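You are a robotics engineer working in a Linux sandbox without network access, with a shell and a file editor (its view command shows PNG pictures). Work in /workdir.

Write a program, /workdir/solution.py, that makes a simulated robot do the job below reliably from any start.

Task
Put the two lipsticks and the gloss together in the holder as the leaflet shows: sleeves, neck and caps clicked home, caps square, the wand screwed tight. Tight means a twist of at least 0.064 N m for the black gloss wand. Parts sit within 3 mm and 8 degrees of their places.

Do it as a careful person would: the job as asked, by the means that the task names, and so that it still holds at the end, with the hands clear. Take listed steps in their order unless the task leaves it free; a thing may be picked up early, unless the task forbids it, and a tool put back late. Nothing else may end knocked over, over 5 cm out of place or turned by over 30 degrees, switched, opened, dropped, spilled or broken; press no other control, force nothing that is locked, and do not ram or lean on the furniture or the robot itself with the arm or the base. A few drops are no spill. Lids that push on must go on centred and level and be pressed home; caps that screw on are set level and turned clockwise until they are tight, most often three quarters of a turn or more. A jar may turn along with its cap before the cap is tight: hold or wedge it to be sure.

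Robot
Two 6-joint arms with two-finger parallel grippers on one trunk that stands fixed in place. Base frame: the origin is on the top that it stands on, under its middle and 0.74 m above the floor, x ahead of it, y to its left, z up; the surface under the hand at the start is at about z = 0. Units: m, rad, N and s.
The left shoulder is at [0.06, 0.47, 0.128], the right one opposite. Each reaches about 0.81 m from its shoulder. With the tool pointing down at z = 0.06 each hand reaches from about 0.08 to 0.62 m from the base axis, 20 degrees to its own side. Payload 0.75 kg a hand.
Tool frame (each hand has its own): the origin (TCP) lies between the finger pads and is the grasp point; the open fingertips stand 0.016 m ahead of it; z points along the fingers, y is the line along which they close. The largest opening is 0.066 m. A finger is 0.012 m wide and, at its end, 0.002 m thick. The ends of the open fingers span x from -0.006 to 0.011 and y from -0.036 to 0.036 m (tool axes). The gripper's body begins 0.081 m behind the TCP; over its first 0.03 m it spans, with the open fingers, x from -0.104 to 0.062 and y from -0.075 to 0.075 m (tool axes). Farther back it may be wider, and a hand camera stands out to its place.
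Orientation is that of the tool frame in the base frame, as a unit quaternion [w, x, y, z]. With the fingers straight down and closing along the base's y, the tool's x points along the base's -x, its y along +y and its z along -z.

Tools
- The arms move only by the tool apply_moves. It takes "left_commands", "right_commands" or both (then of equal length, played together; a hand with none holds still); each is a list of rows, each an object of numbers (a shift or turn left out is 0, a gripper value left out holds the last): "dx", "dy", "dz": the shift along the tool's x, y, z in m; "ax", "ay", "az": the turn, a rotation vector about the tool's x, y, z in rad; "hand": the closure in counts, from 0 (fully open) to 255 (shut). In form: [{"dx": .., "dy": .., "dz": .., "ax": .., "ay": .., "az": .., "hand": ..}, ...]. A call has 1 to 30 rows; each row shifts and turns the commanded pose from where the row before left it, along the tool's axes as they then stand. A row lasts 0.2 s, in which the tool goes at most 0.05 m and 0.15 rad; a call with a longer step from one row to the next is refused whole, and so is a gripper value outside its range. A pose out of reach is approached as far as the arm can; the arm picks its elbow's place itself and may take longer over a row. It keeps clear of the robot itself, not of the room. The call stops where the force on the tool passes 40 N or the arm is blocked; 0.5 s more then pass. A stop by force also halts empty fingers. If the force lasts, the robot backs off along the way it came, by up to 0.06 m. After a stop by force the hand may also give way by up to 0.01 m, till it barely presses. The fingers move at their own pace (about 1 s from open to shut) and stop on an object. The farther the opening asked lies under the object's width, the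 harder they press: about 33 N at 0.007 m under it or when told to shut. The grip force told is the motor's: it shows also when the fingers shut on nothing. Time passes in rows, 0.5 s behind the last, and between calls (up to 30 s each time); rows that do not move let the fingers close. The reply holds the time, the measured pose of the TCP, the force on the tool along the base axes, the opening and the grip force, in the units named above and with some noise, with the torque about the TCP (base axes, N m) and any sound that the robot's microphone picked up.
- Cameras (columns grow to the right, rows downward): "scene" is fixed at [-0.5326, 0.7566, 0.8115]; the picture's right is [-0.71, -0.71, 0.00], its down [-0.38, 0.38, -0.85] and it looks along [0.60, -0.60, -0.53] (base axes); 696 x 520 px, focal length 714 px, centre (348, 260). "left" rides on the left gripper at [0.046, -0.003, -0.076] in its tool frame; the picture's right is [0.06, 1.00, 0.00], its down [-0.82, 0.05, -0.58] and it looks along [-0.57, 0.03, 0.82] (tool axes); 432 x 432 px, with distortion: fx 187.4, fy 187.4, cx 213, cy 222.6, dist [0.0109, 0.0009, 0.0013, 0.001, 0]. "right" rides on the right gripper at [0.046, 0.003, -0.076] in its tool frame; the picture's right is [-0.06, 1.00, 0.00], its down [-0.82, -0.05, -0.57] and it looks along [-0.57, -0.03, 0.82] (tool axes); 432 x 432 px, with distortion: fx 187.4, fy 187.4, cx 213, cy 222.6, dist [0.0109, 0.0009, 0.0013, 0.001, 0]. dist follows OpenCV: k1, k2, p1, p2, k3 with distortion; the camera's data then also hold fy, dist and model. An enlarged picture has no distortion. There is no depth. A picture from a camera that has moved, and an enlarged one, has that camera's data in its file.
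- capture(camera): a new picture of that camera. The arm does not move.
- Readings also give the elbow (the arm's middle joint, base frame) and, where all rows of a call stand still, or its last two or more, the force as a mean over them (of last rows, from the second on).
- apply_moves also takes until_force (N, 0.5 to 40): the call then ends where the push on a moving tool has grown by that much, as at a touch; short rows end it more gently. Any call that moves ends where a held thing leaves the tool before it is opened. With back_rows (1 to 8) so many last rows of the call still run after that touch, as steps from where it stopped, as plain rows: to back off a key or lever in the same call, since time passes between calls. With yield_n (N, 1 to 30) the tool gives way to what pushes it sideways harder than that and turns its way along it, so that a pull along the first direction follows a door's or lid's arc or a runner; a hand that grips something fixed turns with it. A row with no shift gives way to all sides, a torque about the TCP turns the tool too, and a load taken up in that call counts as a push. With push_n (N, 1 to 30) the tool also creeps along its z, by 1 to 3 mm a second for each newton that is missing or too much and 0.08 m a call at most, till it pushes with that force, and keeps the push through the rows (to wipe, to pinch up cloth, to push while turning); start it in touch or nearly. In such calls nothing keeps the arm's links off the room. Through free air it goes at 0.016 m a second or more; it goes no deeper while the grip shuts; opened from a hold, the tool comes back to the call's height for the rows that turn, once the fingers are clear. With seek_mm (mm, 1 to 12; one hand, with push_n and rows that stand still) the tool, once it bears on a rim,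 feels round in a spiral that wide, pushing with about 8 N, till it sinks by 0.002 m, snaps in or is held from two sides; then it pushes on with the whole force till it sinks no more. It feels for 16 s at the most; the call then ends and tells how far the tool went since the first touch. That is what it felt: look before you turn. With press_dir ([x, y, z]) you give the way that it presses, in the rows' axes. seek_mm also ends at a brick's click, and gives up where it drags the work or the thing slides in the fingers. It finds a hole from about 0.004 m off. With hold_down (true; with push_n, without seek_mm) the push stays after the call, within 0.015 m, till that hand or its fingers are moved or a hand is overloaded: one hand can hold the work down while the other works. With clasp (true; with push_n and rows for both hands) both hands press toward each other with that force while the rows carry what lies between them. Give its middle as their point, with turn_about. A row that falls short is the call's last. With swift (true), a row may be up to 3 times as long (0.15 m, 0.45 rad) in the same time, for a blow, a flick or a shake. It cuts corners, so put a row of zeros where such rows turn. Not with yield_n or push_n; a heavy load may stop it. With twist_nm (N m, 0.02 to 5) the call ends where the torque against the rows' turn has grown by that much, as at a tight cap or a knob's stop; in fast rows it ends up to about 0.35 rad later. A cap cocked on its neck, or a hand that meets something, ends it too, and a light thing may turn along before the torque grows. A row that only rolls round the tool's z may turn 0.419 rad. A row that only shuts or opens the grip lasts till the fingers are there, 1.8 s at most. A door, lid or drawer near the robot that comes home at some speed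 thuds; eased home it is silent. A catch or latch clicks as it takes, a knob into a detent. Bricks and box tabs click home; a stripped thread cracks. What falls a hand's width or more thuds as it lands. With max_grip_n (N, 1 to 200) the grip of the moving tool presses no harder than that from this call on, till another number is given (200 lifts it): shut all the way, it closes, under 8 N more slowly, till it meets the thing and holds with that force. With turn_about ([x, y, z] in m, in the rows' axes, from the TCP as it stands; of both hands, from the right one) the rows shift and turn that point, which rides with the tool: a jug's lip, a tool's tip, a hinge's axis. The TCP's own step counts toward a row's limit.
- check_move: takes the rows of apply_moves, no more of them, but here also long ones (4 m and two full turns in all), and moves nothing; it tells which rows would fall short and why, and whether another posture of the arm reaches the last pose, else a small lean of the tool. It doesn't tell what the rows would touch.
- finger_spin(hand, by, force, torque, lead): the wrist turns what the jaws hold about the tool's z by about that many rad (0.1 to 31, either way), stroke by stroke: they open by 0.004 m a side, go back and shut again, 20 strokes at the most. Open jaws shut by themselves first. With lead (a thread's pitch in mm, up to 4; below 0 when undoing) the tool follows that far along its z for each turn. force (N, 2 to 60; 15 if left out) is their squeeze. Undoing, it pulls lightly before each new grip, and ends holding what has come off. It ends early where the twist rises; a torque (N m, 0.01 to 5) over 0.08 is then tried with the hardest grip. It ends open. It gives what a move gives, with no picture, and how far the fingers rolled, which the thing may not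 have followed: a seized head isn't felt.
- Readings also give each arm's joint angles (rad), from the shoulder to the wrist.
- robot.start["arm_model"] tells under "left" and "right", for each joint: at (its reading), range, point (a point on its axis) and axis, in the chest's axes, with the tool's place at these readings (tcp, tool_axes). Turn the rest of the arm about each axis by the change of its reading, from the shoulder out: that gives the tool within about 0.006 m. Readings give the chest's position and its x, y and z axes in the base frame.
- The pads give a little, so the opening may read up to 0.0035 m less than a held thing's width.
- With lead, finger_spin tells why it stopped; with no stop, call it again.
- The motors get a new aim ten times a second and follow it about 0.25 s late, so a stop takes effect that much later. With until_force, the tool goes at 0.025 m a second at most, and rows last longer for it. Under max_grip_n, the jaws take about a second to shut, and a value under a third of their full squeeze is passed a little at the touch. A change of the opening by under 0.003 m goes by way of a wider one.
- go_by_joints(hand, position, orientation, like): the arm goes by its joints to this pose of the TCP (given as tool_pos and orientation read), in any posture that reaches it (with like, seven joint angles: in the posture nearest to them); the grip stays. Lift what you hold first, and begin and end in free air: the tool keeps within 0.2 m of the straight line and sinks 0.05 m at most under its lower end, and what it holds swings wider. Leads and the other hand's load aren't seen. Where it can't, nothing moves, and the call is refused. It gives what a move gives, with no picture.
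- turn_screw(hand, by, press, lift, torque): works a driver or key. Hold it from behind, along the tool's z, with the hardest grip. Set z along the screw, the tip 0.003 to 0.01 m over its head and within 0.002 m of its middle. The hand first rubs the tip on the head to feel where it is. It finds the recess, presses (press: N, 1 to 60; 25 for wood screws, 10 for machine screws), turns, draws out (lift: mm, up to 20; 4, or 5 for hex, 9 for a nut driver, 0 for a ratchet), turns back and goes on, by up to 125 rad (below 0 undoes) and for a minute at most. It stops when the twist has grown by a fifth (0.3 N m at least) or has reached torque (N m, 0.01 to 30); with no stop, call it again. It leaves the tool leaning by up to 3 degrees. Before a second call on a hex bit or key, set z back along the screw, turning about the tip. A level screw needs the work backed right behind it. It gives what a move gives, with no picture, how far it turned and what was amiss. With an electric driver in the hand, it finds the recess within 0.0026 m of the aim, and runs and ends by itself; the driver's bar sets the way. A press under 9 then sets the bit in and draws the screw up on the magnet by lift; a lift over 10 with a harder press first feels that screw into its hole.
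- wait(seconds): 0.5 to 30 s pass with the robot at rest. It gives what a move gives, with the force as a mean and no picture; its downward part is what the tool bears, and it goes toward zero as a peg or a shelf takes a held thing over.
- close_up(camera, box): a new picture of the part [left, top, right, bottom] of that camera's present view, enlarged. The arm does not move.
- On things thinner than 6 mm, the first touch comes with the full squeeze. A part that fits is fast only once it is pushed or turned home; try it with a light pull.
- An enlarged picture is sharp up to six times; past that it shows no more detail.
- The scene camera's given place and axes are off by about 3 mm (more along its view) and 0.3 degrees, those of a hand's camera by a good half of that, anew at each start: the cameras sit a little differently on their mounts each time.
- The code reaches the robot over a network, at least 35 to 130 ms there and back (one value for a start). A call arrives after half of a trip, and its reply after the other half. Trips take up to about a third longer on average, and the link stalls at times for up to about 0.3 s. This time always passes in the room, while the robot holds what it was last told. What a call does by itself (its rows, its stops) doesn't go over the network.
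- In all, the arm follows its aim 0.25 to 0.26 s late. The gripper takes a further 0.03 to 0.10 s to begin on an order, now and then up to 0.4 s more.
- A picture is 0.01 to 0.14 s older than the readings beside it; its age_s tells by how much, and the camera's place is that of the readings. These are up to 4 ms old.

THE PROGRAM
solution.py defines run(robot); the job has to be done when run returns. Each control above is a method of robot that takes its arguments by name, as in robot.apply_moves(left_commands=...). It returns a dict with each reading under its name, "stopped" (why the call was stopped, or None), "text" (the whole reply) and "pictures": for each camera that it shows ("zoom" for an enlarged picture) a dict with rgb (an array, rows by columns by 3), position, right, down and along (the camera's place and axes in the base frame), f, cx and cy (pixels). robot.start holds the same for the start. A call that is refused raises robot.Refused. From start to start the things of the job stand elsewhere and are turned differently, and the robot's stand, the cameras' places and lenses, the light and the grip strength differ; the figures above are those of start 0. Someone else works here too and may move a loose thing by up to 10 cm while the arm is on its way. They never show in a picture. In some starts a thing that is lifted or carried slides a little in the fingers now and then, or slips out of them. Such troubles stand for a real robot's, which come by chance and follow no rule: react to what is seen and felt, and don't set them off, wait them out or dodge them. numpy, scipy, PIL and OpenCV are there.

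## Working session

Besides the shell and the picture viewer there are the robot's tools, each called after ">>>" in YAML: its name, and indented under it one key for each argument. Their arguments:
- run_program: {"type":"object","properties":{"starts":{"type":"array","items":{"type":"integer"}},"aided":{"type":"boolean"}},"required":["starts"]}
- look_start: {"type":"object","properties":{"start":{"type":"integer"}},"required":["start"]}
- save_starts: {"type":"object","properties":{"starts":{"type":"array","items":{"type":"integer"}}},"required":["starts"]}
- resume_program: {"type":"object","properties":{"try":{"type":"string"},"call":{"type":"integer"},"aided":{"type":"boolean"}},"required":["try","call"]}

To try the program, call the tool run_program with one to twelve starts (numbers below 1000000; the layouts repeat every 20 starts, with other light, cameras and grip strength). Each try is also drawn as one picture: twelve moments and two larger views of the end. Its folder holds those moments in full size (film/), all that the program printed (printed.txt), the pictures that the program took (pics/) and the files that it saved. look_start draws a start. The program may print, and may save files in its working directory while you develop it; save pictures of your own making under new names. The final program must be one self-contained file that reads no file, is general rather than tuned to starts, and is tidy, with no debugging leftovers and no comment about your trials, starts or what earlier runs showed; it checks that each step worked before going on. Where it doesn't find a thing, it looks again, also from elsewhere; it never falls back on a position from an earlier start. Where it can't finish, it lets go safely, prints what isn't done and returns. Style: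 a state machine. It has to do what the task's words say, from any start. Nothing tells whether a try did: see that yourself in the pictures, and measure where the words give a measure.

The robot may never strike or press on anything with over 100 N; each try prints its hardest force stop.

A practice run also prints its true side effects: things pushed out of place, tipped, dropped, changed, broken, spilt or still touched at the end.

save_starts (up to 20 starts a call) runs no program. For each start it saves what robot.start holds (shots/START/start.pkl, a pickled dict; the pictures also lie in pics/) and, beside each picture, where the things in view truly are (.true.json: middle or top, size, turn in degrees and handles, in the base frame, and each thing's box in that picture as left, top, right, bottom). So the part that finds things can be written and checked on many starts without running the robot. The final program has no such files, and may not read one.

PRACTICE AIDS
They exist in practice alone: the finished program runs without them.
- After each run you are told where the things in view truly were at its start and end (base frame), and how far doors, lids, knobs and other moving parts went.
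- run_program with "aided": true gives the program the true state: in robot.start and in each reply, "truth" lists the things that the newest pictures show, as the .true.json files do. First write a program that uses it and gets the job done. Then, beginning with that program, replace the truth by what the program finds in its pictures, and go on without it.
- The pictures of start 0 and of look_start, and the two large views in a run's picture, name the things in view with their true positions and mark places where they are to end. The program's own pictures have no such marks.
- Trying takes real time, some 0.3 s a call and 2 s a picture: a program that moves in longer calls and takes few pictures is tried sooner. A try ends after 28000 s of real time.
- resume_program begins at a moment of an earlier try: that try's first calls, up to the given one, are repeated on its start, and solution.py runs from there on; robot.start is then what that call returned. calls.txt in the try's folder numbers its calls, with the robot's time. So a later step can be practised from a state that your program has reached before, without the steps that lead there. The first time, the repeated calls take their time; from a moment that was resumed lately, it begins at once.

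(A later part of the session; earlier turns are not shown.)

```bash
cd /workdir; cat src/c_vision.py src/d_calibration.py src/e_arm.py
```

```text
# ---------------------------------------------------------------------------- pictures

HUES = {  # lines through log(red / green), log(green / blue), once the board's green is at BOARD_HUE
    "ground": [(-0.2, 0.1), (0.12, 0.24), (0.19, 0.37)],
    "plain": [(0.0, 0.02), (0.04, 0.08)],
    "petal": [(0.22, 0.03), (0.42, 0.0), (0.62, -0.1)],
    "garnet": [(0.72, 0.02), (0.9, -0.13), (1.8, -0.45)],
    "coral": [(0.42, 0.32), (0.62, 0.5), (0.95, 1.0)],
    "gold": [(0.0, 0.55), (0.3, 0.65), (0.42, 1.4)],
}
BOARD_HUE = np.array(HUES["ground"][0])
HUE_ORIGIN, HUE_STEP = -0.6, 0.02


def hue_tables():
    """For each named colour, how likely it is over a grid of hues."""
    grid = HUE_ORIGIN + HUE_STEP * np.stack(np.meshgrid(np.arange(120), np.arange(120)), -1)
    nearness = {}
    for name, line in HUES.items():
        points = np.vstack([np.linspace(a, b, 25) for a, b in itertools.pairwise(line)])
        gap = np.linalg.norm(grid[:, :, None] - points, axis=3).min(2)
        nearness[name] = (0.04 ** 2 + gap ** 2) ** -2
    return {name: (value / sum(nearness.values())).astype(np.float32) for name, value in nearness.items()}


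HUE_TABLES = hue_tables()


class View:
    """A picture without distortion, with the pose of its camera."""

    def __init__(self, picture):
        self.focal = picture["f"]
        self.centre = np.array([picture["cx"], picture["cy"]]) - 0.5
        self.rgb = picture["rgb"]
        if picture.get("dist") is not None:
            lens = np.array([[self.focal, 0, self.centre[0]], [0, picture["fy"], self.centre[1]], [0, 0, 1]])
            ideal = np.diag([self.focal, self.focal, 1.0])
            ideal[:2, 2] = self.centre
            self.rgb = cv2.undistort(self.rgb, lens, np.asarray(picture["dist"]), None, ideal)
        u, _, vt = np.linalg.svd(np.stack([picture["right"], picture["down"], picture["along"]], 1))
        self.pose = pose(picture["position"], u @ vt)
        self.size = np.array(self.rgb.shape[1::-1])
        self.image = cv2.GaussianBlur(self.rgb.astype(np.float32) / 128, (0, 0), 0.6)
        self.hidden = np.zeros(self.rgb.shape[:2], np.uint8)
        self.cast = np.zeros(2)
        self.tints = {}

    def tint(self, colour):
        """How likely each pixel has a named colour."""
        if colour == "black" and colour not in self.tints:
            self.tints[colour] = self.tint("plain") * np.clip(3 - 4 * self.image.mean(2), 0, 1)
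        if colour not in self.tints:
            self.tints[colour] = sample(HUE_TABLES[colour], (hues_of(self.image) - self.cast - HUE_ORIGIN) / HUE_STEP)
        return self.tints[colour]

    @cached_property
    def grain(self):
        return grain_of(self.image)

    def from_frame(self, T):
        """The same view, with its pose told in the frame that has the pose T."""
        view = copy.copy(self)
        view.pose = inverse(T) @ self.pose
        return view

    def reduced(self, point, pixel):
        """The same view, with pixels of at least that size at a point."""
        scale = min(1, np.linalg.norm(self.pose[:3, 3] - point) / self.focal / pixel)
        view = copy.copy(self)
        view.image, view.hidden = (cv2.resize(layer, None, fx=scale, fy=scale, interpolation=cv2.INTER_AREA)
                                   for layer in (self.image, self.hidden))
        view.focal, view.centre, view.size = self.focal * scale, (self.centre + 0.5) * scale - 0.5, self.size * scale
        view.grain, view.tints = grain_of(view.image), {}
        return view

    def pixels(self, points):
        """Where points in the camera's frame show."""
        scale = self.focal / np.maximum(points[..., 2], 1e-3)
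        return np.stack([self.centre[k] + scale * points[..., k] for k in (0, 1)], -1)

    def project(self, points):
        return self.pixels(carry(inverse(self.pose), points))

    def ray(self, pixel):
        return self.pose[:3, :3] @ np.append((pixel - self.centre) / self.focal, 1)

    def on_level(self, pixel, height):
        ray = self.ray(pixel)
        return self.pose[:3, 3] + ray * (height - self.pose[2, 3]) / min(ray[2], -1e-3)

    def shows(self, pixels, border=2):
        wide, high = ((pixels[..., k] >= border) & (pixels[..., k] < self.size[k] - 1 - border) for k in (0, 1))
        return wide & high & (sample(self.hidden, pixels, cv2.INTER_NEAREST) == 0)

    def cover(self, mask, corners):
        """Marks the pixels of a convex body."""
        seen = carry(inverse(self.pose), corners)
        seen = seen[seen[:, 2] > 0.02]
        if len(seen) > 2:
            cv2.fillConvexPoly(mask, cv2.convexHull(np.clip(self.pixels(seen), -8000, 8000).astype(np.int32)), 1)

    def hide(self, bodies, margin):
        """Marks the pixels of convex bodies as hidden, and widens all that is hidden by so many pixels."""
        for corners in bodies:
            self.cover(self.hidden, corners)
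        self.hidden = cv2.dilate(self.hidden, cv2.getStructuringElement(cv2.MORPH_ELLIPSE, (2 * margin + 1,) * 2))

    def hide_fingers(self, camera_in_tool, opening, margin, bodies=()):
        """Marks the pixels of the hand's own fingers, and of other bodies, as hidden."""
        self.hidden[:] = 0
        to_camera = inverse(camera_in_tool)
        finger = np.vstack([finger_section(back, opening) for back in (0, 30, 52, 66)])
        root = np.array([[x, opening / 2 / MM + y, z] for x, z in ((33, -42), (33, -60), (-25, -70))
                         for y in (6, 60)]) * MM
        for points, mirror in itertools.product((finger, root), (1, -1)):
            seen = carry(to_camera, points * (1, mirror, 1))
            corners = np.clip(self.pixels(seen), -8000, 8000).astype(np.int32)
            cv2.fillConvexPoly(self.hidden, cv2.convexHull(corners), 1)
        self.hide(bodies, int(margin * self.focal / 0.1 + 1.5))


def hues_of(image):
    return -np.diff(np.log(image + 0.04), axis=-1)


def grain_of(image, blur=1.4):
    """The edges' strength, up to 1, as a vector at twice the angle of their normal."""
    image = np.sqrt(cv2.GaussianBlur(image, (0, 0), 0.5) + 0.03)
    x, y = cv2.Sobel(image, -1, 1, 0) / 8, cv2.Sobel(image, -1, 0, 1) / 8
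    xx, yy, xy = dot(x, x), dot(y, y), dot(x, y)
    strength = xx + yy + 0.012 ** 2
    return cv2.GaussianBlur(np.dstack([(xx - yy) / strength, 2 * xy / strength]), (0, 0), blur)


def sample(image, pixels, method=cv2.INTER_LINEAR):
    """The image's values at an array of pixels."""
    flat = np.asarray(pixels, np.float32).reshape(-1, 2)
    grid = np.resize(flat, (len(flat) // 1024 + 1, 1024, 2)) if len(flat) else np.zeros((1, 1, 2), np.float32)
    values = cv2.remap(image, grid, None, method, borderMode=cv2.BORDER_REPLICATE)
    return values.reshape(-1, *image.shape[2:])[:len(flat)].reshape(np.shape(pixels)[:-1] + image.shape[2:])


class Match:
    """The edges of a shape, each tied to the best edge in the picture within reach pixels."""

    def __init__(self, view, shape, T, reach, masked=True):
        self.view = view
        points, tangents, contrast = shape.edges(inverse(T)[:3, 3], reach > 8)
        seen = carry(T, points)
        pixels = view.pixels(seen)
        inside = (seen[:, 2] > 0.03) & ((pixels > 3) & (pixels < view.size - 4)).all(1)
        if masked:
            inside &= view.shows(pixels)
        points, tangents, pixels = points[inside], tangents[inside], pixels[inside]
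        along = unit(view.pixels(carry(T, points + MM * tangents)) - pixels)
        normals = np.stack([-along[:, 1], along[:, 0]], 1)
        steps = np.arange(-reach - 1, reach + 1.1, 0.5)
        line = pixels[:, None] + steps[:, None] * normals[:, None]
        profile = sum(sample(view.image, line + k * along[:, None], cv2.INTER_CUBIC) for k in (-1, 0, 1)) / 3
        change = profile[:, :-4] - profile[:, 4:]
        strength = np.linalg.norm(change, axis=2) if contrast is None else (change * contrast[inside, None]).sum(2)
        peaks = (strength[:, 1:-1] >= strength[:, :-2]) & (strength[:, 1:-1] > strength[:, 2:])
        if masked:
            peaks &= view.shows(line[:, 3:-3])
        merit = peaks * strength[:, 1:-1] * np.exp(-0.5 * (steps[3:-3] / (0.8 * reach)) ** 2)
        best = merit.argmax(1) + 1
        before, peak, after = (strength[np.arange(len(best)), best + k] for k in (-1, 0, 1))
        offset = steps[best + 2] + 0.25 * (before - after) / np.minimum(before - 2 * peak + after, -1e-6)
        found = (merit.max(1) > 0.02) & (peak > 0.04)
        self.expected = len(points)
        self.points, self.normals = points[found], normals[found]
        self.targets = (pixels + offset[:, None] * normals)[found]

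    def misses(self, T):
        return ((self.targets - self.view.pixels(carry(T, self.points))) * self.normals).sum(1)

    def agreement(self, T):
        """The share of the expected edges that lie where the pose puts them."""
        return (np.abs(self.misses(T)) < 1.2).sum() / max(self.expected, 20)


def adjust(match, place, x, prior, reaches, noise=1.0):
    """Fits the numbers x so that the poses place(x) put the matched edges where they show.

    match(poses, reach) ties the edges to the picture; prior is the mean and information of x.
    Returns x, its information and each match's agreement.
    """
    mean, known = prior
    for reach in reaches:
        matches = match(place(x), reach)

        def misses(y):
            return np.concatenate([m.misses(T) for m, T in zip(matches, place(y))])

        miss = misses(x)
        slopes = np.stack([miss - misses(x + 1e-5 * e) for e in np.eye(len(x))], 1) / 1e-5
        step = np.zeros(len(x))
        for scale in (0.6, 0.35, 0.25, 0.25):
            weights = (1 + ((miss - slopes @ step) / (scale * reach)) ** 2) ** -2 / (noise * reach / 3) ** 2
            information = known + slopes.T @ (slopes * weights[:, None])
            step = np.linalg.solve(information, slopes.T @ (weights * miss) + known @ (mean - x))
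        x = x + step
    return x, information, [m.agreement(T) for m, T in zip(matches, place(x))]


def about_zero(*doubts):
    """A prior for adjust: numbers near zero, each with its doubt."""
    return np.zeros(len(doubts)), np.diag(np.array(doubts) ** -2.0)


def greenness(view):
    """1 on the board's green, -1 on other colours and 0 where it is too dark or hidden to tell."""
    red, green, blue = np.moveaxis(np.log(view.image + 0.05), 2, 0)
    lit = (view.image.max(2) > 0.42) & (view.hidden == 0)
    return (np.clip((green - red - 0.07) / 0.04, -1, 1) * lit).astype(np.float32)


def find_board(views):
    """The x, y and yaw at which the board best covers the green in the views."""
    cell = 4 * MM
    grid = np.stack(np.meshgrid(np.arange(-0.1, 0.75, cell), np.arange(-0.6, 0.6, cell), [BOARD_TOP],
                                indexing="ij"), -1)[:, :, 0]
    evidence = np.zeros(grid.shape[:2], np.float32)
    for view in views:
        pixels = view.project(grid)
        evidence += sample(greenness(view), pixels) * view.shows(pixels)
    span = np.arange(-75, 76) * cell
    local = np.stack(np.meshgrid(span[30:-30], span, [0], indexing="ij"), -1)[:, :, 0]
    best = (-np.inf,)
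    for yaw in np.arange(-20, 21, 2) * DEG:
        turned = np.abs(local @ about_z(yaw))[..., :2]
        on_board = (turned < BOARD_SLAB[1][:2]).all(-1) & (turned > HOLDER_BLOCK[1][:2]).any(-1)
        scores = cv2.matchTemplate(evidence, on_board.astype(np.float32), cv2.TM_CCORR)
        _, score, _, (column, row) = cv2.minMaxLoc(scores)
        best = max(best, (score, *grid[row + 45, column + 75, :2], yaw))
    return np.array(best[1:])


# ---------------------------------------------------------------------------- calibration

ARM_DOUBT = np.r_[np.array([1.2, 0.6, 0.8, 2.2, 1.5, 2.2]) * DEG,  # joint offsets
                  np.array([0.08, 0.3, 0.8, 0.8]) * DEG,  # bending per N m, shoulder to wrist
                  [1.6 * MM] * 3, [0.2 * DEG] * 3]  # the camera's seat
VIEW_DOUBT = np.r_[[0.35 * MM] * 3, [0.07 * DEG] * 3]
USUAL_LOAD = np.array([6.0, 3.6, 0, 0])
BOARD_SAMPLES = np.array(list(itertools.product(np.linspace(-0.11, 0.11, 8), np.linspace(-0.26, 0.26, 18), [BOARD_TOP])))


class Calibration:
    """A running estimate of the board's and the holder's places and of both arms' errors."""

    BOARD, HOLDER = np.arange(3), np.arange(3, 6)
    ARMS = {"left": np.arange(6, 22), "right": np.arange(22, 38)}

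    def __init__(self):
        self.x = np.zeros(38)
        self.covariance = np.diag(np.r_[np.ones(6), ARM_DOUBT, ARM_DOUBT] ** 2)
        self.greens = {name: [] for name in self.ARMS}

    @property
    def board(self):
        return flat_pose(*self.x[self.BOARD])

    @property
    def holder(self):
        return flat_pose(*self.x[self.HOLDER])

    def errors(self, arm):
        return self.x[self.ARMS[arm.name]]

    def place_board(self, place):
        """Starts anew from a rough place of the board, with the holder on it."""
        self.x[self.BOARD] = place
        self.x[self.HOLDER] = *carry(self.board, HOLDER_ON_BOARD)[:2], place[2]
        self.covariance[:6] = self.covariance[:, :6] = 0
        self.loosen(10 * MM)

    def loosen(self, shift):
        """Allows for a move of the board by about that much."""
        doubt = np.diag([shift, shift, shift / 0.25]) ** 2
        self.covariance[:6, :6] += np.kron([[1, 1], [1, 1.001]], doubt)

    @staticmethod
    def true_tool(arm, q, errors):
        bending = np.r_[0, errors[6:10] * (arm.linkage.weight(q)[1:5] - USUAL_LOAD), 0]
        return arm.linkage.tool(q + errors[:6] + bending)

    def update(self, arm, view, q, bodies):
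        """Learns from a picture taken at the joint readings q and sets the view's pose.

        Returns how well the board's and the holder's edges agree with the picture.
        """
        used = np.r_[self.BOARD, self.HOLDER, self.ARMS[arm.name]]
        mean = np.r_[self.x[used], np.zeros(6)]
        doubt = self.covariance[np.ix_(used, used)]
        known = np.diag(np.r_[np.zeros(len(used)), VIEW_DOUBT ** -2])
        known[:-6, :-6] = np.linalg.inv(doubt)
        shapes = (BOARD, HOLDER, finger_drawing(arm.opening))

        def camera(x):
            return nudged(self.true_tool(arm, q, x[6:22]) @ nudged(arm.mount, x[16:22]), x[22:])

        def place(x):
            seen = inverse(camera(x))
            return seen @ flat_pose(*x[:3]), seen @ flat_pose(*x[3:6]), inverse(nudged(arm.mount, x[16:22]))

        def match(poses, reach):
            return [Match(view, BOARD, poses[0], reach), Match(view, HOLDER, poses[1], reach),
                    Match(view, shapes[2], poses[2], min(reach, 8), masked=False)]

        def middle(x):
            return view.pixels(carry(place(x)[1], HOLDER_TOP * UP))

        slopes = np.stack([middle(mean + 1e-5 * e) - middle(mean) for e in np.eye(len(mean))], 1) / 1e-5
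        spread = np.sqrt(np.trace(slopes @ np.linalg.solve(known, slopes.T)))
        reaches = [r for r in (30, 24, 18, 14, 10) if r < 3 * spread] + [7, 5, 4, 3, 3]
        view.pose = camera(mean)
        view.hide_fingers(nudged(arm.mount, mean[16:22]), arm.opening, 2.5 * MM, bodies)
        x, information, agreement = adjust(match, place, mean, (mean, known), reaches)
        view.pose = camera(x)
        gain = self.covariance[:, used] @ known[:-6, :-6]
        self.x = self.x + gain @ (x - mean)[:-6]
        self.covariance -= gain @ (doubt - np.linalg.inv(information)[:-6, :-6]) @ gain.T
        view.hide_fingers(nudged(arm.mount, x[16:22]), arm.opening, 0.5 * MM)
        self.balance(view, self.greens[arm.name])
        return agreement

    def balance(self, view, greens):
        """Sets a view's colour cast from the board's green in that camera's pictures so far."""
        pixels = view.project(carry(self.board, BOARD_SAMPLES))
        pixels = pixels[view.shows(pixels) & (sample(greenness(view), pixels) > 0)]
        greens.extend(hues_of(sample(view.image, pixels)))
        if greens:
            view.cast = np.median(greens, 0) - BOARD_HUE


# ---------------------------------------------------------------------------- arms

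SAG = np.array([0, 0.2, 0.1, 0.5, 0.25, 0]) * DEG  # per N m of the arm's weight
FRICTION = np.array([0.16, 0.42, 0.38, 0.12, 0.21, 0.12]) * DEG
LOAD_FRICTION = np.array([0, 0.105, 0, 0, 0, 0]) * DEG  # per N m
STIFFNESS = np.array([55, 265, 227, 10.4, 37, 10.4])  # N m per rad
FINE = 0.12 * DEG  # a joint is not driven against its friction for less
SCATTER = 0.25 * DEG  # of where a joint comes to rest
PICTURE_SIZE = 432


class Stopped(Exception):
    """The robot ended a move early."""


def row_of(step):
    return dict(zip(("dx", "dy", "dz", "ax", "ay", "az"), step.tolist()))


class Arm:
    """One arm, steered in true poses, with its joints' sag and friction allowed for."""

    def __init__(self, robot, name, calibration, sounds):
        self.robot, self.name, self.calibration, self.sounds = robot, name, calibration, sounds
        model = robot.start["arm_model"][name]
        chest = np.array(robot.start["chest position"])
        self.linkage = Linkage(np.round(chest, 3) + model["point"][1])
        self.side = np.sign(self.linkage.shoulder[1])
        u, _, vt = np.linalg.svd(np.array(model["tool_axes"]).T)
        self.lens = View(robot.start["pictures"][name])
        self.mount = inverse(pose(chest + model["tcp"], u @ vt)) @ self.lens.pose
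        self.trim = np.eye(4)  # what the last picture showed beyond the calibration
        self.failures = []  # joint angles at which a move went wrong
        self.read(robot.start)
        self.anchor()

    def read(self, reply):
        w, *xyz = reply[f"{self.name}_orientation"]
        self.q = self.linkage.joints(pose(reply[f"{self.name}_tool_pos"], Rotation.from_quat([*xyz, w]).as_matrix()))
        self.opening = reply[f"{self.name}_width"]
        self.sounds += re.findall(r"snap|pop", str(reply.get("heard", "")))

    def anchor(self):
        """Takes note that the robot now holds the arm where it is."""
        self.aim = self.q - self.rest_band(self.q)[0]

    @property
    def tool(self):
        return self.trim @ self.calibration.true_tool(self, self.q, self.calibration.errors(self))

    @property
    def empty(self):
        return self.opening < 2 * MM

    @property
    def offsets(self):
        return self.calibration.errors(self)[:6]

    @property
    def camera_in_tool(self):
        return nudged(self.mount, self.calibration.errors(self)[10:])

    def joints(self, T):
        """The readings at which the tool truly has that pose."""
        q = self.linkage.joints(inverse(self.trim) @ T) - self.offsets
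        q[1:5] -= self.calibration.errors(self)[6:10] * (self.linkage.weight(q)[1:5] - USUAL_LOAD)
        return q

    def rest_band(self, q):
        """The middle and half width of the range, off their aim, in which the joints come to rest."""
        load = self.linkage.weight(q)
        return SAG * load, FRICTION + LOAD_FRICTION * np.abs(load)

    def rows_to(self, aim):
        """The rows that take the commanded pose to that of these joint angles."""
        for count in itertools.count(int(np.abs(aim - self.aim).max() / 0.145) + 1):
            poses = self.linkage.tool(np.linspace(self.aim, aim, count + 1))
            steps = inverse(poses[:-1]) @ poses[1:]
            steps = np.c_[steps[:, :3, 3], turn_vector(steps[:, :3, :3])]
            if (np.linalg.norm(steps.reshape(-1, 2, 3), axis=2) < (0.049, 0.148)).all():
                self.aim = aim
                return [row_of(step) for step in steps]

    def command(self, rows, **options):
        reply = self.robot.apply_moves(**{f"{self.name}_commands": rows}, **options)
        self.read(reply)
        return reply

    def send(self, rows, **options):
        for k in range(0, len(rows), 30):
            reply = self.command(rows[k:k + 30], **options)
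            if reply["stopped"] or "out of reach" in reply["text"]:
                self.anchor()
                raise Stopped(reply["stopped"] or "a pose is out of reach")

    def follow(self, path, learn=True):
        """Runs through a list of joint readings, and learns from where it ends."""
        rows, last, expected, lean = [], self.q, self.q, 0
        for q in path:
            sag, friction = self.rest_band(q)
            lean = np.clip(lean + (q - last) / FINE, -1, 1)
            aim = q - sag + friction * lean
            expected = np.clip(expected, aim + sag - friction, aim + sag + friction)
            rows += self.rows_to(aim)
            last = q
        self.send(rows)
        if learn:
            miss = self.q - expected
            self.aim = self.aim + miss - 0.65 * miss.clip(-SCATTER, SCATTER)

    def move(self, goal, step=0.012):
        """Goes to a pose in a straight line, easing in and out."""
        start = self.tool
        swing = np.linalg.norm(turn_vector(start[:3, :3].T @ goal[:3, :3]))
        count = int(1.5 * max(distance(start, goal) / step, swing / 0.12)) + 1
        shares = (1 - np.cos(np.linspace(0, np.pi, count + 1)[1:])) / 2
        self.follow([self.joints(between(start, goal, share)) for share in shares])

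    def eased(self, path, step=0.04):
        """Joint readings along a path, one for each row, easing in and out."""
        path = np.array(path)
        shifts = np.linalg.norm(np.diff(self.linkage.tool(path)[:, :3, 3], axis=0), axis=1)
        rows = np.r_[0, np.maximum(shifts / step, np.abs(np.diff(path, axis=0)).max(1) / 0.12).cumsum()]
        shares = np.linspace(0, 1, int(np.ceil(1.25 * rows[-1])) + 1)[1:]
        shares -= np.sin(2 * np.pi * shares) / (8 * np.pi)
        return np.stack([np.interp(shares * rows[-1], rows, column) for column in path.T], 1)

    def miss(self, goal, point, height=1.0):
        """How far a point of the hand, or one a finger's length from it, is off; that share of its height counts."""
        shift = (carry(self.tool, point) - carry(goal, point)) * (1, 1, height)
        return max(np.linalg.norm(shift), 0.05 * np.linalg.norm(turn_vector(goal[:3, :3].T @ self.tool[:3, :3])))

    def settle(self, goal, tolerance, point, height=1.0, tries=3):
        """Corrects the pose in free air till a point of the hand is that near to its place."""
        for _ in range(tries):
            if self.miss(goal, point, height) > tolerance:
                self.follow([self.joints(goal)])

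    def press(self, point, force):
        """Adds a downward force at a point of the hand, without shifting the hand sideways."""
        self.send(self.rows_to(self.aim + self.linkage.torques(self.q, point, -force * UP) / STIFFNESS))

    def rest(self):
        """Takes the drive off the joints, so that they do not creep on."""
        self.follow([self.q], learn=False)

    def feel_for_hole(self, way):
        """Feels round on the rim that the held part bears on, and pushes it that way where it passes."""
        way = way @ self.tool[:3, :3]
        if not self.command([{"dz": 0}] * 5, push_n=12, seek_mm=3, press_dir=way.tolist())["stopped"]:
            self.command([row_of(2 * MM * way)] * 5, until_force=1)  # only a stop takes the push off
        self.anchor()

    def roll(self, angle, count, **options):
        """Turns the wrist alone, clockwise, in so many rows; false if a twist given as an option ends that."""
        self.aim = self.aim + self.linkage.sense * angle * np.eye(6)[5]
        try:
            self.send([{"az": angle / count}] * count, **options)
        except Stopped as stop:
            if "torque grew" not in str(stop):
                raise
            return False
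        return True

    def set_opening(self, opening, force=200):
        self.send([{"hand": int(round(255 * np.clip(1 - opening / FULL_OPENING, 0, 1)))}], max_grip_n=force)

    def photograph(self, bodies, box=(0, 0, PICTURE_SIZE, PICTURE_SIZE)):
        """A view from the hand's camera, placed by the board where the bodies don't hide it."""
        view = View(self.robot.close_up(camera=self.name, box=[int(b) for b in box])["pictures"]["zoom"])
        return self.place_view(view, bodies)

    def place_view(self, view, bodies=()):
        q = self.linkage.joints(view.pose @ inverse(self.mount))
        view.agreement = self.calibration.update(self, view, q, bodies)
        view.board = self.calibration.board
        self.trim = view.pose @ inverse(self.calibration.true_tool(self, q, self.calibration.errors(self)) @ self.camera_in_tool)
        return view

    def zoom_at(self, points, bodies, least=36):
        """An enlarged view of some points, of at least so many pixels round them."""
        pixels = self.lens.pixels(carry(inverse(self.tool @ self.camera_in_tool), points))
        half = int(np.clip(np.ptp(pixels, axis=0).max() / 2 + least / 3, least, 120))
        middle = ((pixels.min(0) + pixels.max(0)) // 2).clip(half, PICTURE_SIZE - half)
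        return self.photograph(bodies, (*(middle - half), *(middle + half)))
```

```bash
cd /workdir; cat src/g_finding.py
```

```text
# ---------------------------------------------------------------------------- finding parts

LEVELS = np.arange(5, 75, 6) * MM
LEAST_LIKENESS = {"plain": 0.1, "black": 0.2, "gold": 0.2, "petal": 0.25, "garnet": 0.25, "coral": 0.25}
SURE_MARGIN, FAIR_MARGIN = 30, 15  # by how much one way round must explain the views better than another
LEEWAY = 8 * MM  # how far from its last place a part is looked for
SPREAD = np.r_[[1.5 * MM] * 3, 3 * DEG, 3 * DEG, 6 * DEG]


def likeness(solid, colour, poses, views):
    """How well each pose explains the views' edges and colours, in mm of edge, and the length of edge seen."""
    total, length = np.zeros(len(poses)), np.zeros(len(poses))
    for view in views:
        seen = inverse(view.pose) @ poses
        points, tangents, weights, outer = solid.outline(-np.einsum("nij,ni->nj", seen[:, :3, :3], seen[:, :3, 3]))
        points, tangents = carry_each(seen, points), tangents @ seen[:, :3, :3].transpose(0, 2, 1)
        pixels, core = view.pixels(points), view.pixels(carry_each(seen, solid.core))
        x, y = np.moveaxis(unit(tangents[..., :2] - points[..., :2] / points[..., 2:] * tangents[..., 2:]), 2, 0)
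        grain = sample(view.grain, pixels)
        edge = grain[..., 0] * (y * y - x * x) - 2 * grain[..., 1] * x * y
        across = np.stack([-y, x], 2)
        across *= np.sign(dot(across, pixels - core.mean(1, keepdims=True)))[..., None]
        across *= 1.5 + 0.8 * MM * view.focal / np.maximum(points[..., 2:], 0.03)
        tint = view.tint(colour)
        border = sample(tint, pixels - across) - sample(tint, pixels + across)
        filling = sample(tint, core).mean(1, keepdims=True)
        weights = weights * view.shows(pixels) / MM
        total += (weights * (edge - 0.3 + outer * (0.4 * border + 0.5 * filling - 0.15))).sum(1)
        length += weights.sum(1)
    return total, length


def moved(solid, poses, steps):
    """The poses shifted, and turned about the solid's middle, along the base axes."""
    turns = Rotation.from_rotvec(steps[:, 3:]).as_matrix() @ poses[:, :3, :3]
    return pose(carry_each(poses, solid.middle[None])[:, 0] + steps[:, :3] - turns @ solid.middle, turns)


def climb(solid, colour, poses, views, spread, settle=None):
    """A random search for the likeliest pose near some poses: its likeness per mm of edge, and the pose."""
    random = np.random.default_rng(0)
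    for scale in (1, 1, 0.7, 0.5, 0.3, 0.2):
        best = poses[np.argsort(-likeness(solid, colour, poses, views)[0])[:8]]
        steps = random.normal(size=(120, 6)) * scale * spread
        steps[:len(best)] = 0
        poses = moved(solid, np.resize(best, (120, 4, 4)), steps)
        poses = settle(solid, poses) if settle else poses
    total, length = likeness(solid, colour, poses, views)
    k = total.argmax()
    return total[k] / (length[k] + 60), poses[k]


def fit(solid, T, views, doubts, start=None):
    """The pose near T whose edges lie on those in the views; the fit begins at start."""
    start = T if start is None else start
    step = np.r_[carry(start, solid.middle) - carry(T, solid.middle), turn_vector(start[:3, :3] @ T[:3, :3].T)]

    def place(x):
        return moved(solid, T[None], x[None])[0]

    step, _, _ = adjust(lambda poses, reach: [Match(view, solid, P, reach) for view, P in zip(views, poses)],
                        lambda x: [inverse(view.pose) @ place(x) for view in views],
                        step, about_zero(*doubts), (5, 4, 3), noise=1.5)
    return place(step)


def facing(views, point, count=8):
    """The views that show a point largest."""
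    showing = [view for view in views if view.shows(view.project(point), -20)] or views[:1]
    return sorted(showing, key=lambda view: np.linalg.norm(view.pose[:3, 3] - point) / view.focal)[:count]


def at_rest(solid, T):
    """The pose turned onto the nearest way of resting on a level face, and the angle that this takes."""
    up = T[2, :3]
    tilt = solid.rests[np.abs(solid.rests - np.arccos(np.clip(up[2], -1, 1))).argmin()]
    side = np.arctan2(up[1], up[0])
    side -= wrapped(side, np.pi / 2) * solid.square
    level = T[:3, :3] @ about_z(side) @ about_y(tilt) @ UP
    angle = angle_between(level, UP)
    return moved(solid, T[None], np.r_[0, 0, 0, angle * unit(np.cross(level, UP))][None])[0], angle


def reversals(solid, T):
    """The pose, and the others in which the solid fills about the same space."""
    turns = [np.eye(3), about_y(np.pi)]
    if solid.square and solid.length < 1.2 * solid.width:
        turns += [about_z(k * np.pi / 2) @ about_y(np.pi / 2) for k in range(4)]
    if solid.slant:
        turns = [R @ about_z(k * np.pi / 4) for R in turns for k in range(8)]
    if solid is NECK:
        turns.append(turn(np.pi * T[2, :3]))
    return np.array([T @ pose(solid.middle - R @ solid.middle, R) for R in turns])


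def levelled(scene, solid, T):
    """A loose solid's pose, set level if it nearly is, and the doubts about it."""
    level, angle = at_rest(solid, T)
    if angle * solid.length > 7 * MM:
        return T, np.r_[[2 * MM] * 3, [4 * DEG] * 3]
    return scene.rested(solid, level[None])[0], np.r_[2 * MM, 2 * MM, 1.5 * MM, 0.5 * DEG, 0.5 * DEG, 6 * DEG]


def bore_showing(solid, T, view):
    """How plainly a view shows the bore in a square solid's end (up to 1), or a blank face there (down to -1)."""
    width, z = solid.bores[0]
    x, y = np.meshgrid(*[np.linspace(-0.5, 0.5, 33) * solid.width] * 2)
    face = view.project(carry(T, np.dstack([x, y, 0 * x + z])))
    squarely = unit(carry(inverse(T), view.pose[:3, 3]) - z * UP)[2] * np.sign(z - solid.length / 2)
    x, y, _ = compass(16).T
    slanting = sample(grain_of(sample(view.image, face), 1.0)[..., 1], 16 + 16 * width / solid.width * np.c_[x, y])
    ring = slanting @ (x * y) / 4
    return np.clip(2 * squarely - 0.2, 0, 1) * view.shows(face).mean() ** 4 * np.clip(ring / 0.3 - 1, -1, 1)


def ways_round(scene, part, T, views):
    """A loose part's reversals, each fitted to the views, and how well each explains them."""
    starts = [levelled(scene, part.solid, option) for option in scene.rested(part.solid, reversals(part.solid, T))]
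    options = np.array([fit(part.solid, start, views, doubts) for start, doubts in starts])
    scores = np.zeros(len(options))
    for view in views:
        own = np.array([fit(part.solid, option, [view], np.r_[[0.7 * MM] * 3, [DEG] * 3]) for option in options])
        if part.solid.square:
            scores += [2 * SURE_MARGIN * bore_showing(part.solid, option, view) for option in own]
        else:
            scores += likeness(part.solid, part.colour, own, [view.reduced(T[:3, 3], 0.55 * MM)])[0]
    return options, scores


def place_part(scene, part, T, views):
    """Sets a loose part's pose from a rough one and the views of it, telling its ends apart where they allow."""
    options, scores = ways_round(scene, part, T, views)
    scores -= FAIR_MARGIN * (options[:, 2, 2] < -0.9)
    best = scores.argmax()
    rivals = np.where(options[:, :3, 2] @ options[best, :3, 2] < 0.7, scores, -np.inf)
    part.pose, part.views, part.certainty = options[best], views, scores[best] - rivals.max()
    part.rival = options[rivals.argmax()] if part.certainty < SURE_MARGIN else None


def reversed_in(scene, part, view):
    """Whether a view plainly shows a loose part another way round; if so, its pose is set right."""
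    options, scores = ways_round(scene, part, part.pose, [view])
    other = options[:, :3, 2] @ part.pose[:3, 2] < 0.7
    plain = scores[other].max() > scores[~other].max() + max(part.certainty, SURE_MARGIN)
    if plain:
        part.put(options[scores.argmax()])
    return plain


def in_socket(part, socket, views):
    """The likeness and the pose of a part that stands in a socket or on its mouth."""
    solid, spins = part.solid.above(part.sunk - MM), HEADINGS[::2] if part.solid.slant else [0]
    poses = np.array([socket @ pose(z * UP, about_z(spin)) for z in np.arange(-4 * MM, part.depth + MM, MM) for spin in spins])
    score, T = climb(solid, part.colour, poses, views, SPREAD * (0.4, 0.4, 0.4, 0.1, 0.1, 0.5))
    rise = T[2, 3] - socket[2, 3]
    upright = pose(socket[:3, 3] + rise * (rise > 6 * MM) * UP, about_z(np.arctan2(T[1, 0], T[0, 0])))
    return score, fit(solid, upright, views, np.r_[0.8 * MM, 0.8 * MM, 1.5 * MM, DEG, DEG, 5 * DEG], T)


def refind(scene, part, views):
    """Corrects a part's pose by fresh views; false if they do not show it about there."""
    if part.socket is None:
        shifts = np.linspace(-0.75, 0.75, 7) * LEEWAY
        poses = np.array([shifted(part.pose, (x, y, 0)) for x in shifts for y in shifts])
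        score, T = climb(part.solid, part.colour, poses, views, SPREAD, scene.rested)
        level, doubts = levelled(scene, part.solid, pose(T[:3, 3], between(part.pose, T, 0.5)[:3, :3]))
        T = fit(part.solid, level, views, doubts, T)
    else:
        score, T = in_socket(part, part.socket, views)
    shift = np.linalg.norm((carry(T, part.solid.middle) - part.middle)[:2])
    part.pose = T
    return score > LEAST_LIKENESS[part.colour] * (0.6 if shift < LEEWAY / 3 else 1) and shift < LEEWAY


def seen_hold(part, hold, arm, views):
    """The part's pose in the tool frame, as the hand's own view, one from the side and the opening show it."""
    views = [view.from_frame(arm.tool) for view in views]
    doubts = np.r_[1.5 * MM, 0.2 * MM, 1.0 * MM, 0.5 * DEG, 3 * DEG, 0.5 * DEG]
    _, kept = climb(part.solid, part.colour, hold[None], views, np.r_[MM, 0, 1.5 * MM, 0, DEG, 0])
    kept = fit(part.solid, hold, views, doubts, kept)
    swung = np.array([pose(PAD, about_y(tilt)) @ pose(-PAD) @ hold @ pose(slide * UP)
                      for tilt in np.arange(-84, 85, 3) * DEG for slide in np.arange(-9, 10, 3) * MM])
    _, slid = climb(part.solid, part.colour, swung, views, np.r_[2 * MM, 0, 3 * MM, 0, 2 * DEG, 0])
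    slid = fit(part.solid, slid, views, doubts * (2, 1, 4, 1, 2, 1))
    scores, lengths = likeness(part.solid, part.colour, np.array([kept, slid]), views)
    scores = (scores - (0, 0.1 * lengths[0])).clip(np.array([0.08, -1]) * lengths)
    scores += [0.3 * lengths[0] * grips(arm, part.solid, option) for option in (kept, slid)]
    return (kept, slid)[scores.argmax()]


def peaks(values, places, spacing, least, count):
    """The places of the highest local maxima."""
    top = (values == ndimage.maximum_filter(values, spacing)) & (values > least)
    return places[top][np.argsort(-values[top])[:count]]


class Search:
    """Looks for lost parts in a set of views, within a box on the table."""

    def __init__(self, scene, views, low, high, colours):
        self.scene, self.views = scene, views
        self.grid = np.stack(np.meshgrid(np.arange(low[0], high[0], CELL), np.arange(low[1], high[1], CELL), LEVELS,
                                         indexing="ij"), -1)
        free = (self.grid[..., 2] > scene.floor(self.grid) + 2 * MM) & (scene.leaflet_clearance(self.grid) > 0)
        for part in scene.others():
            free &= part.solid.clearance(carry(inverse(part.pose), self.grid)) > 3 * MM
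        self.volumes = {colour: free * volume for colour, volume in self.vote(sorted({"plain", *colours}))}

    def vote(self, colours):
        """Each colour with the share of the views that show it in each cell."""
        votes, voters = np.zeros((2, len(colours), *self.grid.shape[:3]), np.float32)
        for view in self.views:
            pixels = view.project(self.grid)
            shown = view.shows(pixels)
            for k, colour in enumerate(colours):
                fixed = self.scene.lookalikes(view, colour)
                view.tint(colour)[fixed > 0] = 0
                votes[k][shown] += sample(view.tint(colour), pixels[shown])
                voters[k][shown] += 1 - 0.75 * sample(fixed, pixels[shown])
        return zip(colours, votes / (voters + 0.5))

    def colour_spots(self, colour):
        """The places where a colour gathers, the likeliest first."""
        columns = ndimage.gaussian_filter(self.volumes[colour], (1, 1, 0.5)).max(2)
        return peaks(ndimage.white_tophat(columns, 13), self.grid[:, :, 0], 7, 0.12, 10)

    def ring_spots(self, solid):
        """The places where a ring shows at the height of a standing solid's top."""
        low, high = self.grid[0, 0, 0], self.grid[-1, -1, 0]
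        tops = np.stack(np.meshgrid(np.arange(low[0], high[0], MM), np.arange(low[1], high[1], MM), [0.0]), -1)[:, :, 0]
        tops[..., 2] = np.minimum(self.scene.floor(tops), BOARD_TOP) + solid.length
        votes, voters = 0, 0.5
        for view in self.views:
            pixels = view.project(tops)
            shown = view.shows(pixels)[..., None]
            votes, voters = votes + shown * grain_of(sample(view.image, pixels), 0.7), voters + shown
        x, y = np.meshgrid(np.arange(-10, 11), np.arange(-10, 11))
        band = np.exp(-(np.hypot(x, y) - solid.sections[-1, 2] / 2 / MM + 0.5) ** 2)
        rings = sum(cv2.filter2D((votes / voters)[..., k], -1, wave(2 * np.arctan2(y, x)) * band / band.sum())
                    for k, wave in enumerate((np.cos, np.sin)))
        return peaks(rings, tops, 15, 0.15, 5)

    def poses_over(self, part, spot):
        """Poses in which the part covers a spot and much of its colour, standing, leaning or lying."""
        solid, count = part.solid, 6000
        random = np.random.default_rng(0)
        tilts = random.choice([0, 0, 0, 28, 68, 90, 90, 90, 90, 110, 180], count) * DEG
        turns = about_z(random.uniform(0, 2 * np.pi, count)) @ about_y(tilts)
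        pins = solid.core[random.integers(len(solid.core), size=count)]
        places = spot - (turns @ pins[..., None])[..., 0] + random.normal(size=(count, 3)) * 2 * MM
        poses = self.scene.rested(solid, pose(places, turns))
        cells = (carry_each(poses, solid.core) - self.grid[0, 0, 0]) / (CELL, CELL, LEVELS[1] - LEVELS[0])
        filling = ndimage.map_coordinates(self.volumes[part.colour], np.moveaxis(cells, 2, 0), order=1).mean(1)
        return poses[np.argsort(-filling)[:400]]

    def candidates(self, part):
        """The poses that the part may have, each after its likeness."""
        starts = [self.poses_over(part, spot) for spot in self.colour_spots(part.colour)]
        if not part.solid.square:
            starts += [pose(top - part.solid.length * UP)[None] for top in self.ring_spots(part.solid)]
        return [climb(part.solid, part.colour, poses, facing(self.views, carry(poses[0], part.solid.middle)),
                      SPREAD, self.scene.rested) for poses in starts]

    def oddness(self, part, T):
        """What to take off the likeness of a pose on a block or on clutter, which can mimic a part."""
        core = carry(T, part.solid.core)
        on_clutter = part.colour in COLOURLESS and self.scene.clutter_gap(core).mean() < 6 * MM
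        return 0.2 * (self.scene.floor(core).mean() > 2 * BOARD_TOP) + 0.25 * on_clutter

    def map_clutter(self):
        """Notes the large things beside the board: the cloth and the robot's own feet."""
        large = ndimage.grey_opening(ndimage.median_filter(self.volumes["plain"][:, :, 0], 3), 9) > 0.35
        large[0, 0] = True
        gaps = ndimage.distance_transform_edt(~large) - ndimage.distance_transform_edt(large)
        self.scene.clutter = self.grid[0, 0, 0, :2], gaps * CELL

    def locate(self, parts):
        """Gives each of the parts the likeliest pose that no other part takes up; the first may be in its seat."""
        found = [(score - self.oddness(part, T), T, part, None) for part in parts for score, T in self.candidates(part)]
        for part in parts[:1]:
            seat = self.scene.seat(part)
            found.append((*in_socket(part, seat, facing(self.views, carry(seat, part.solid.middle))), part, seat))
        for score, T, part, socket in sorted(found, key=lambda candidate: -candidate[0]):
            if part.pose is None and score > LEAST_LIKENESS[part.colour]:
                if socket is not None:
                    part.put(T, socket)
                elif self.scene.vacant(part, T):
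                    place_part(self.scene, part, T, facing(self.views, carry(T, part.solid.middle), 6))
```

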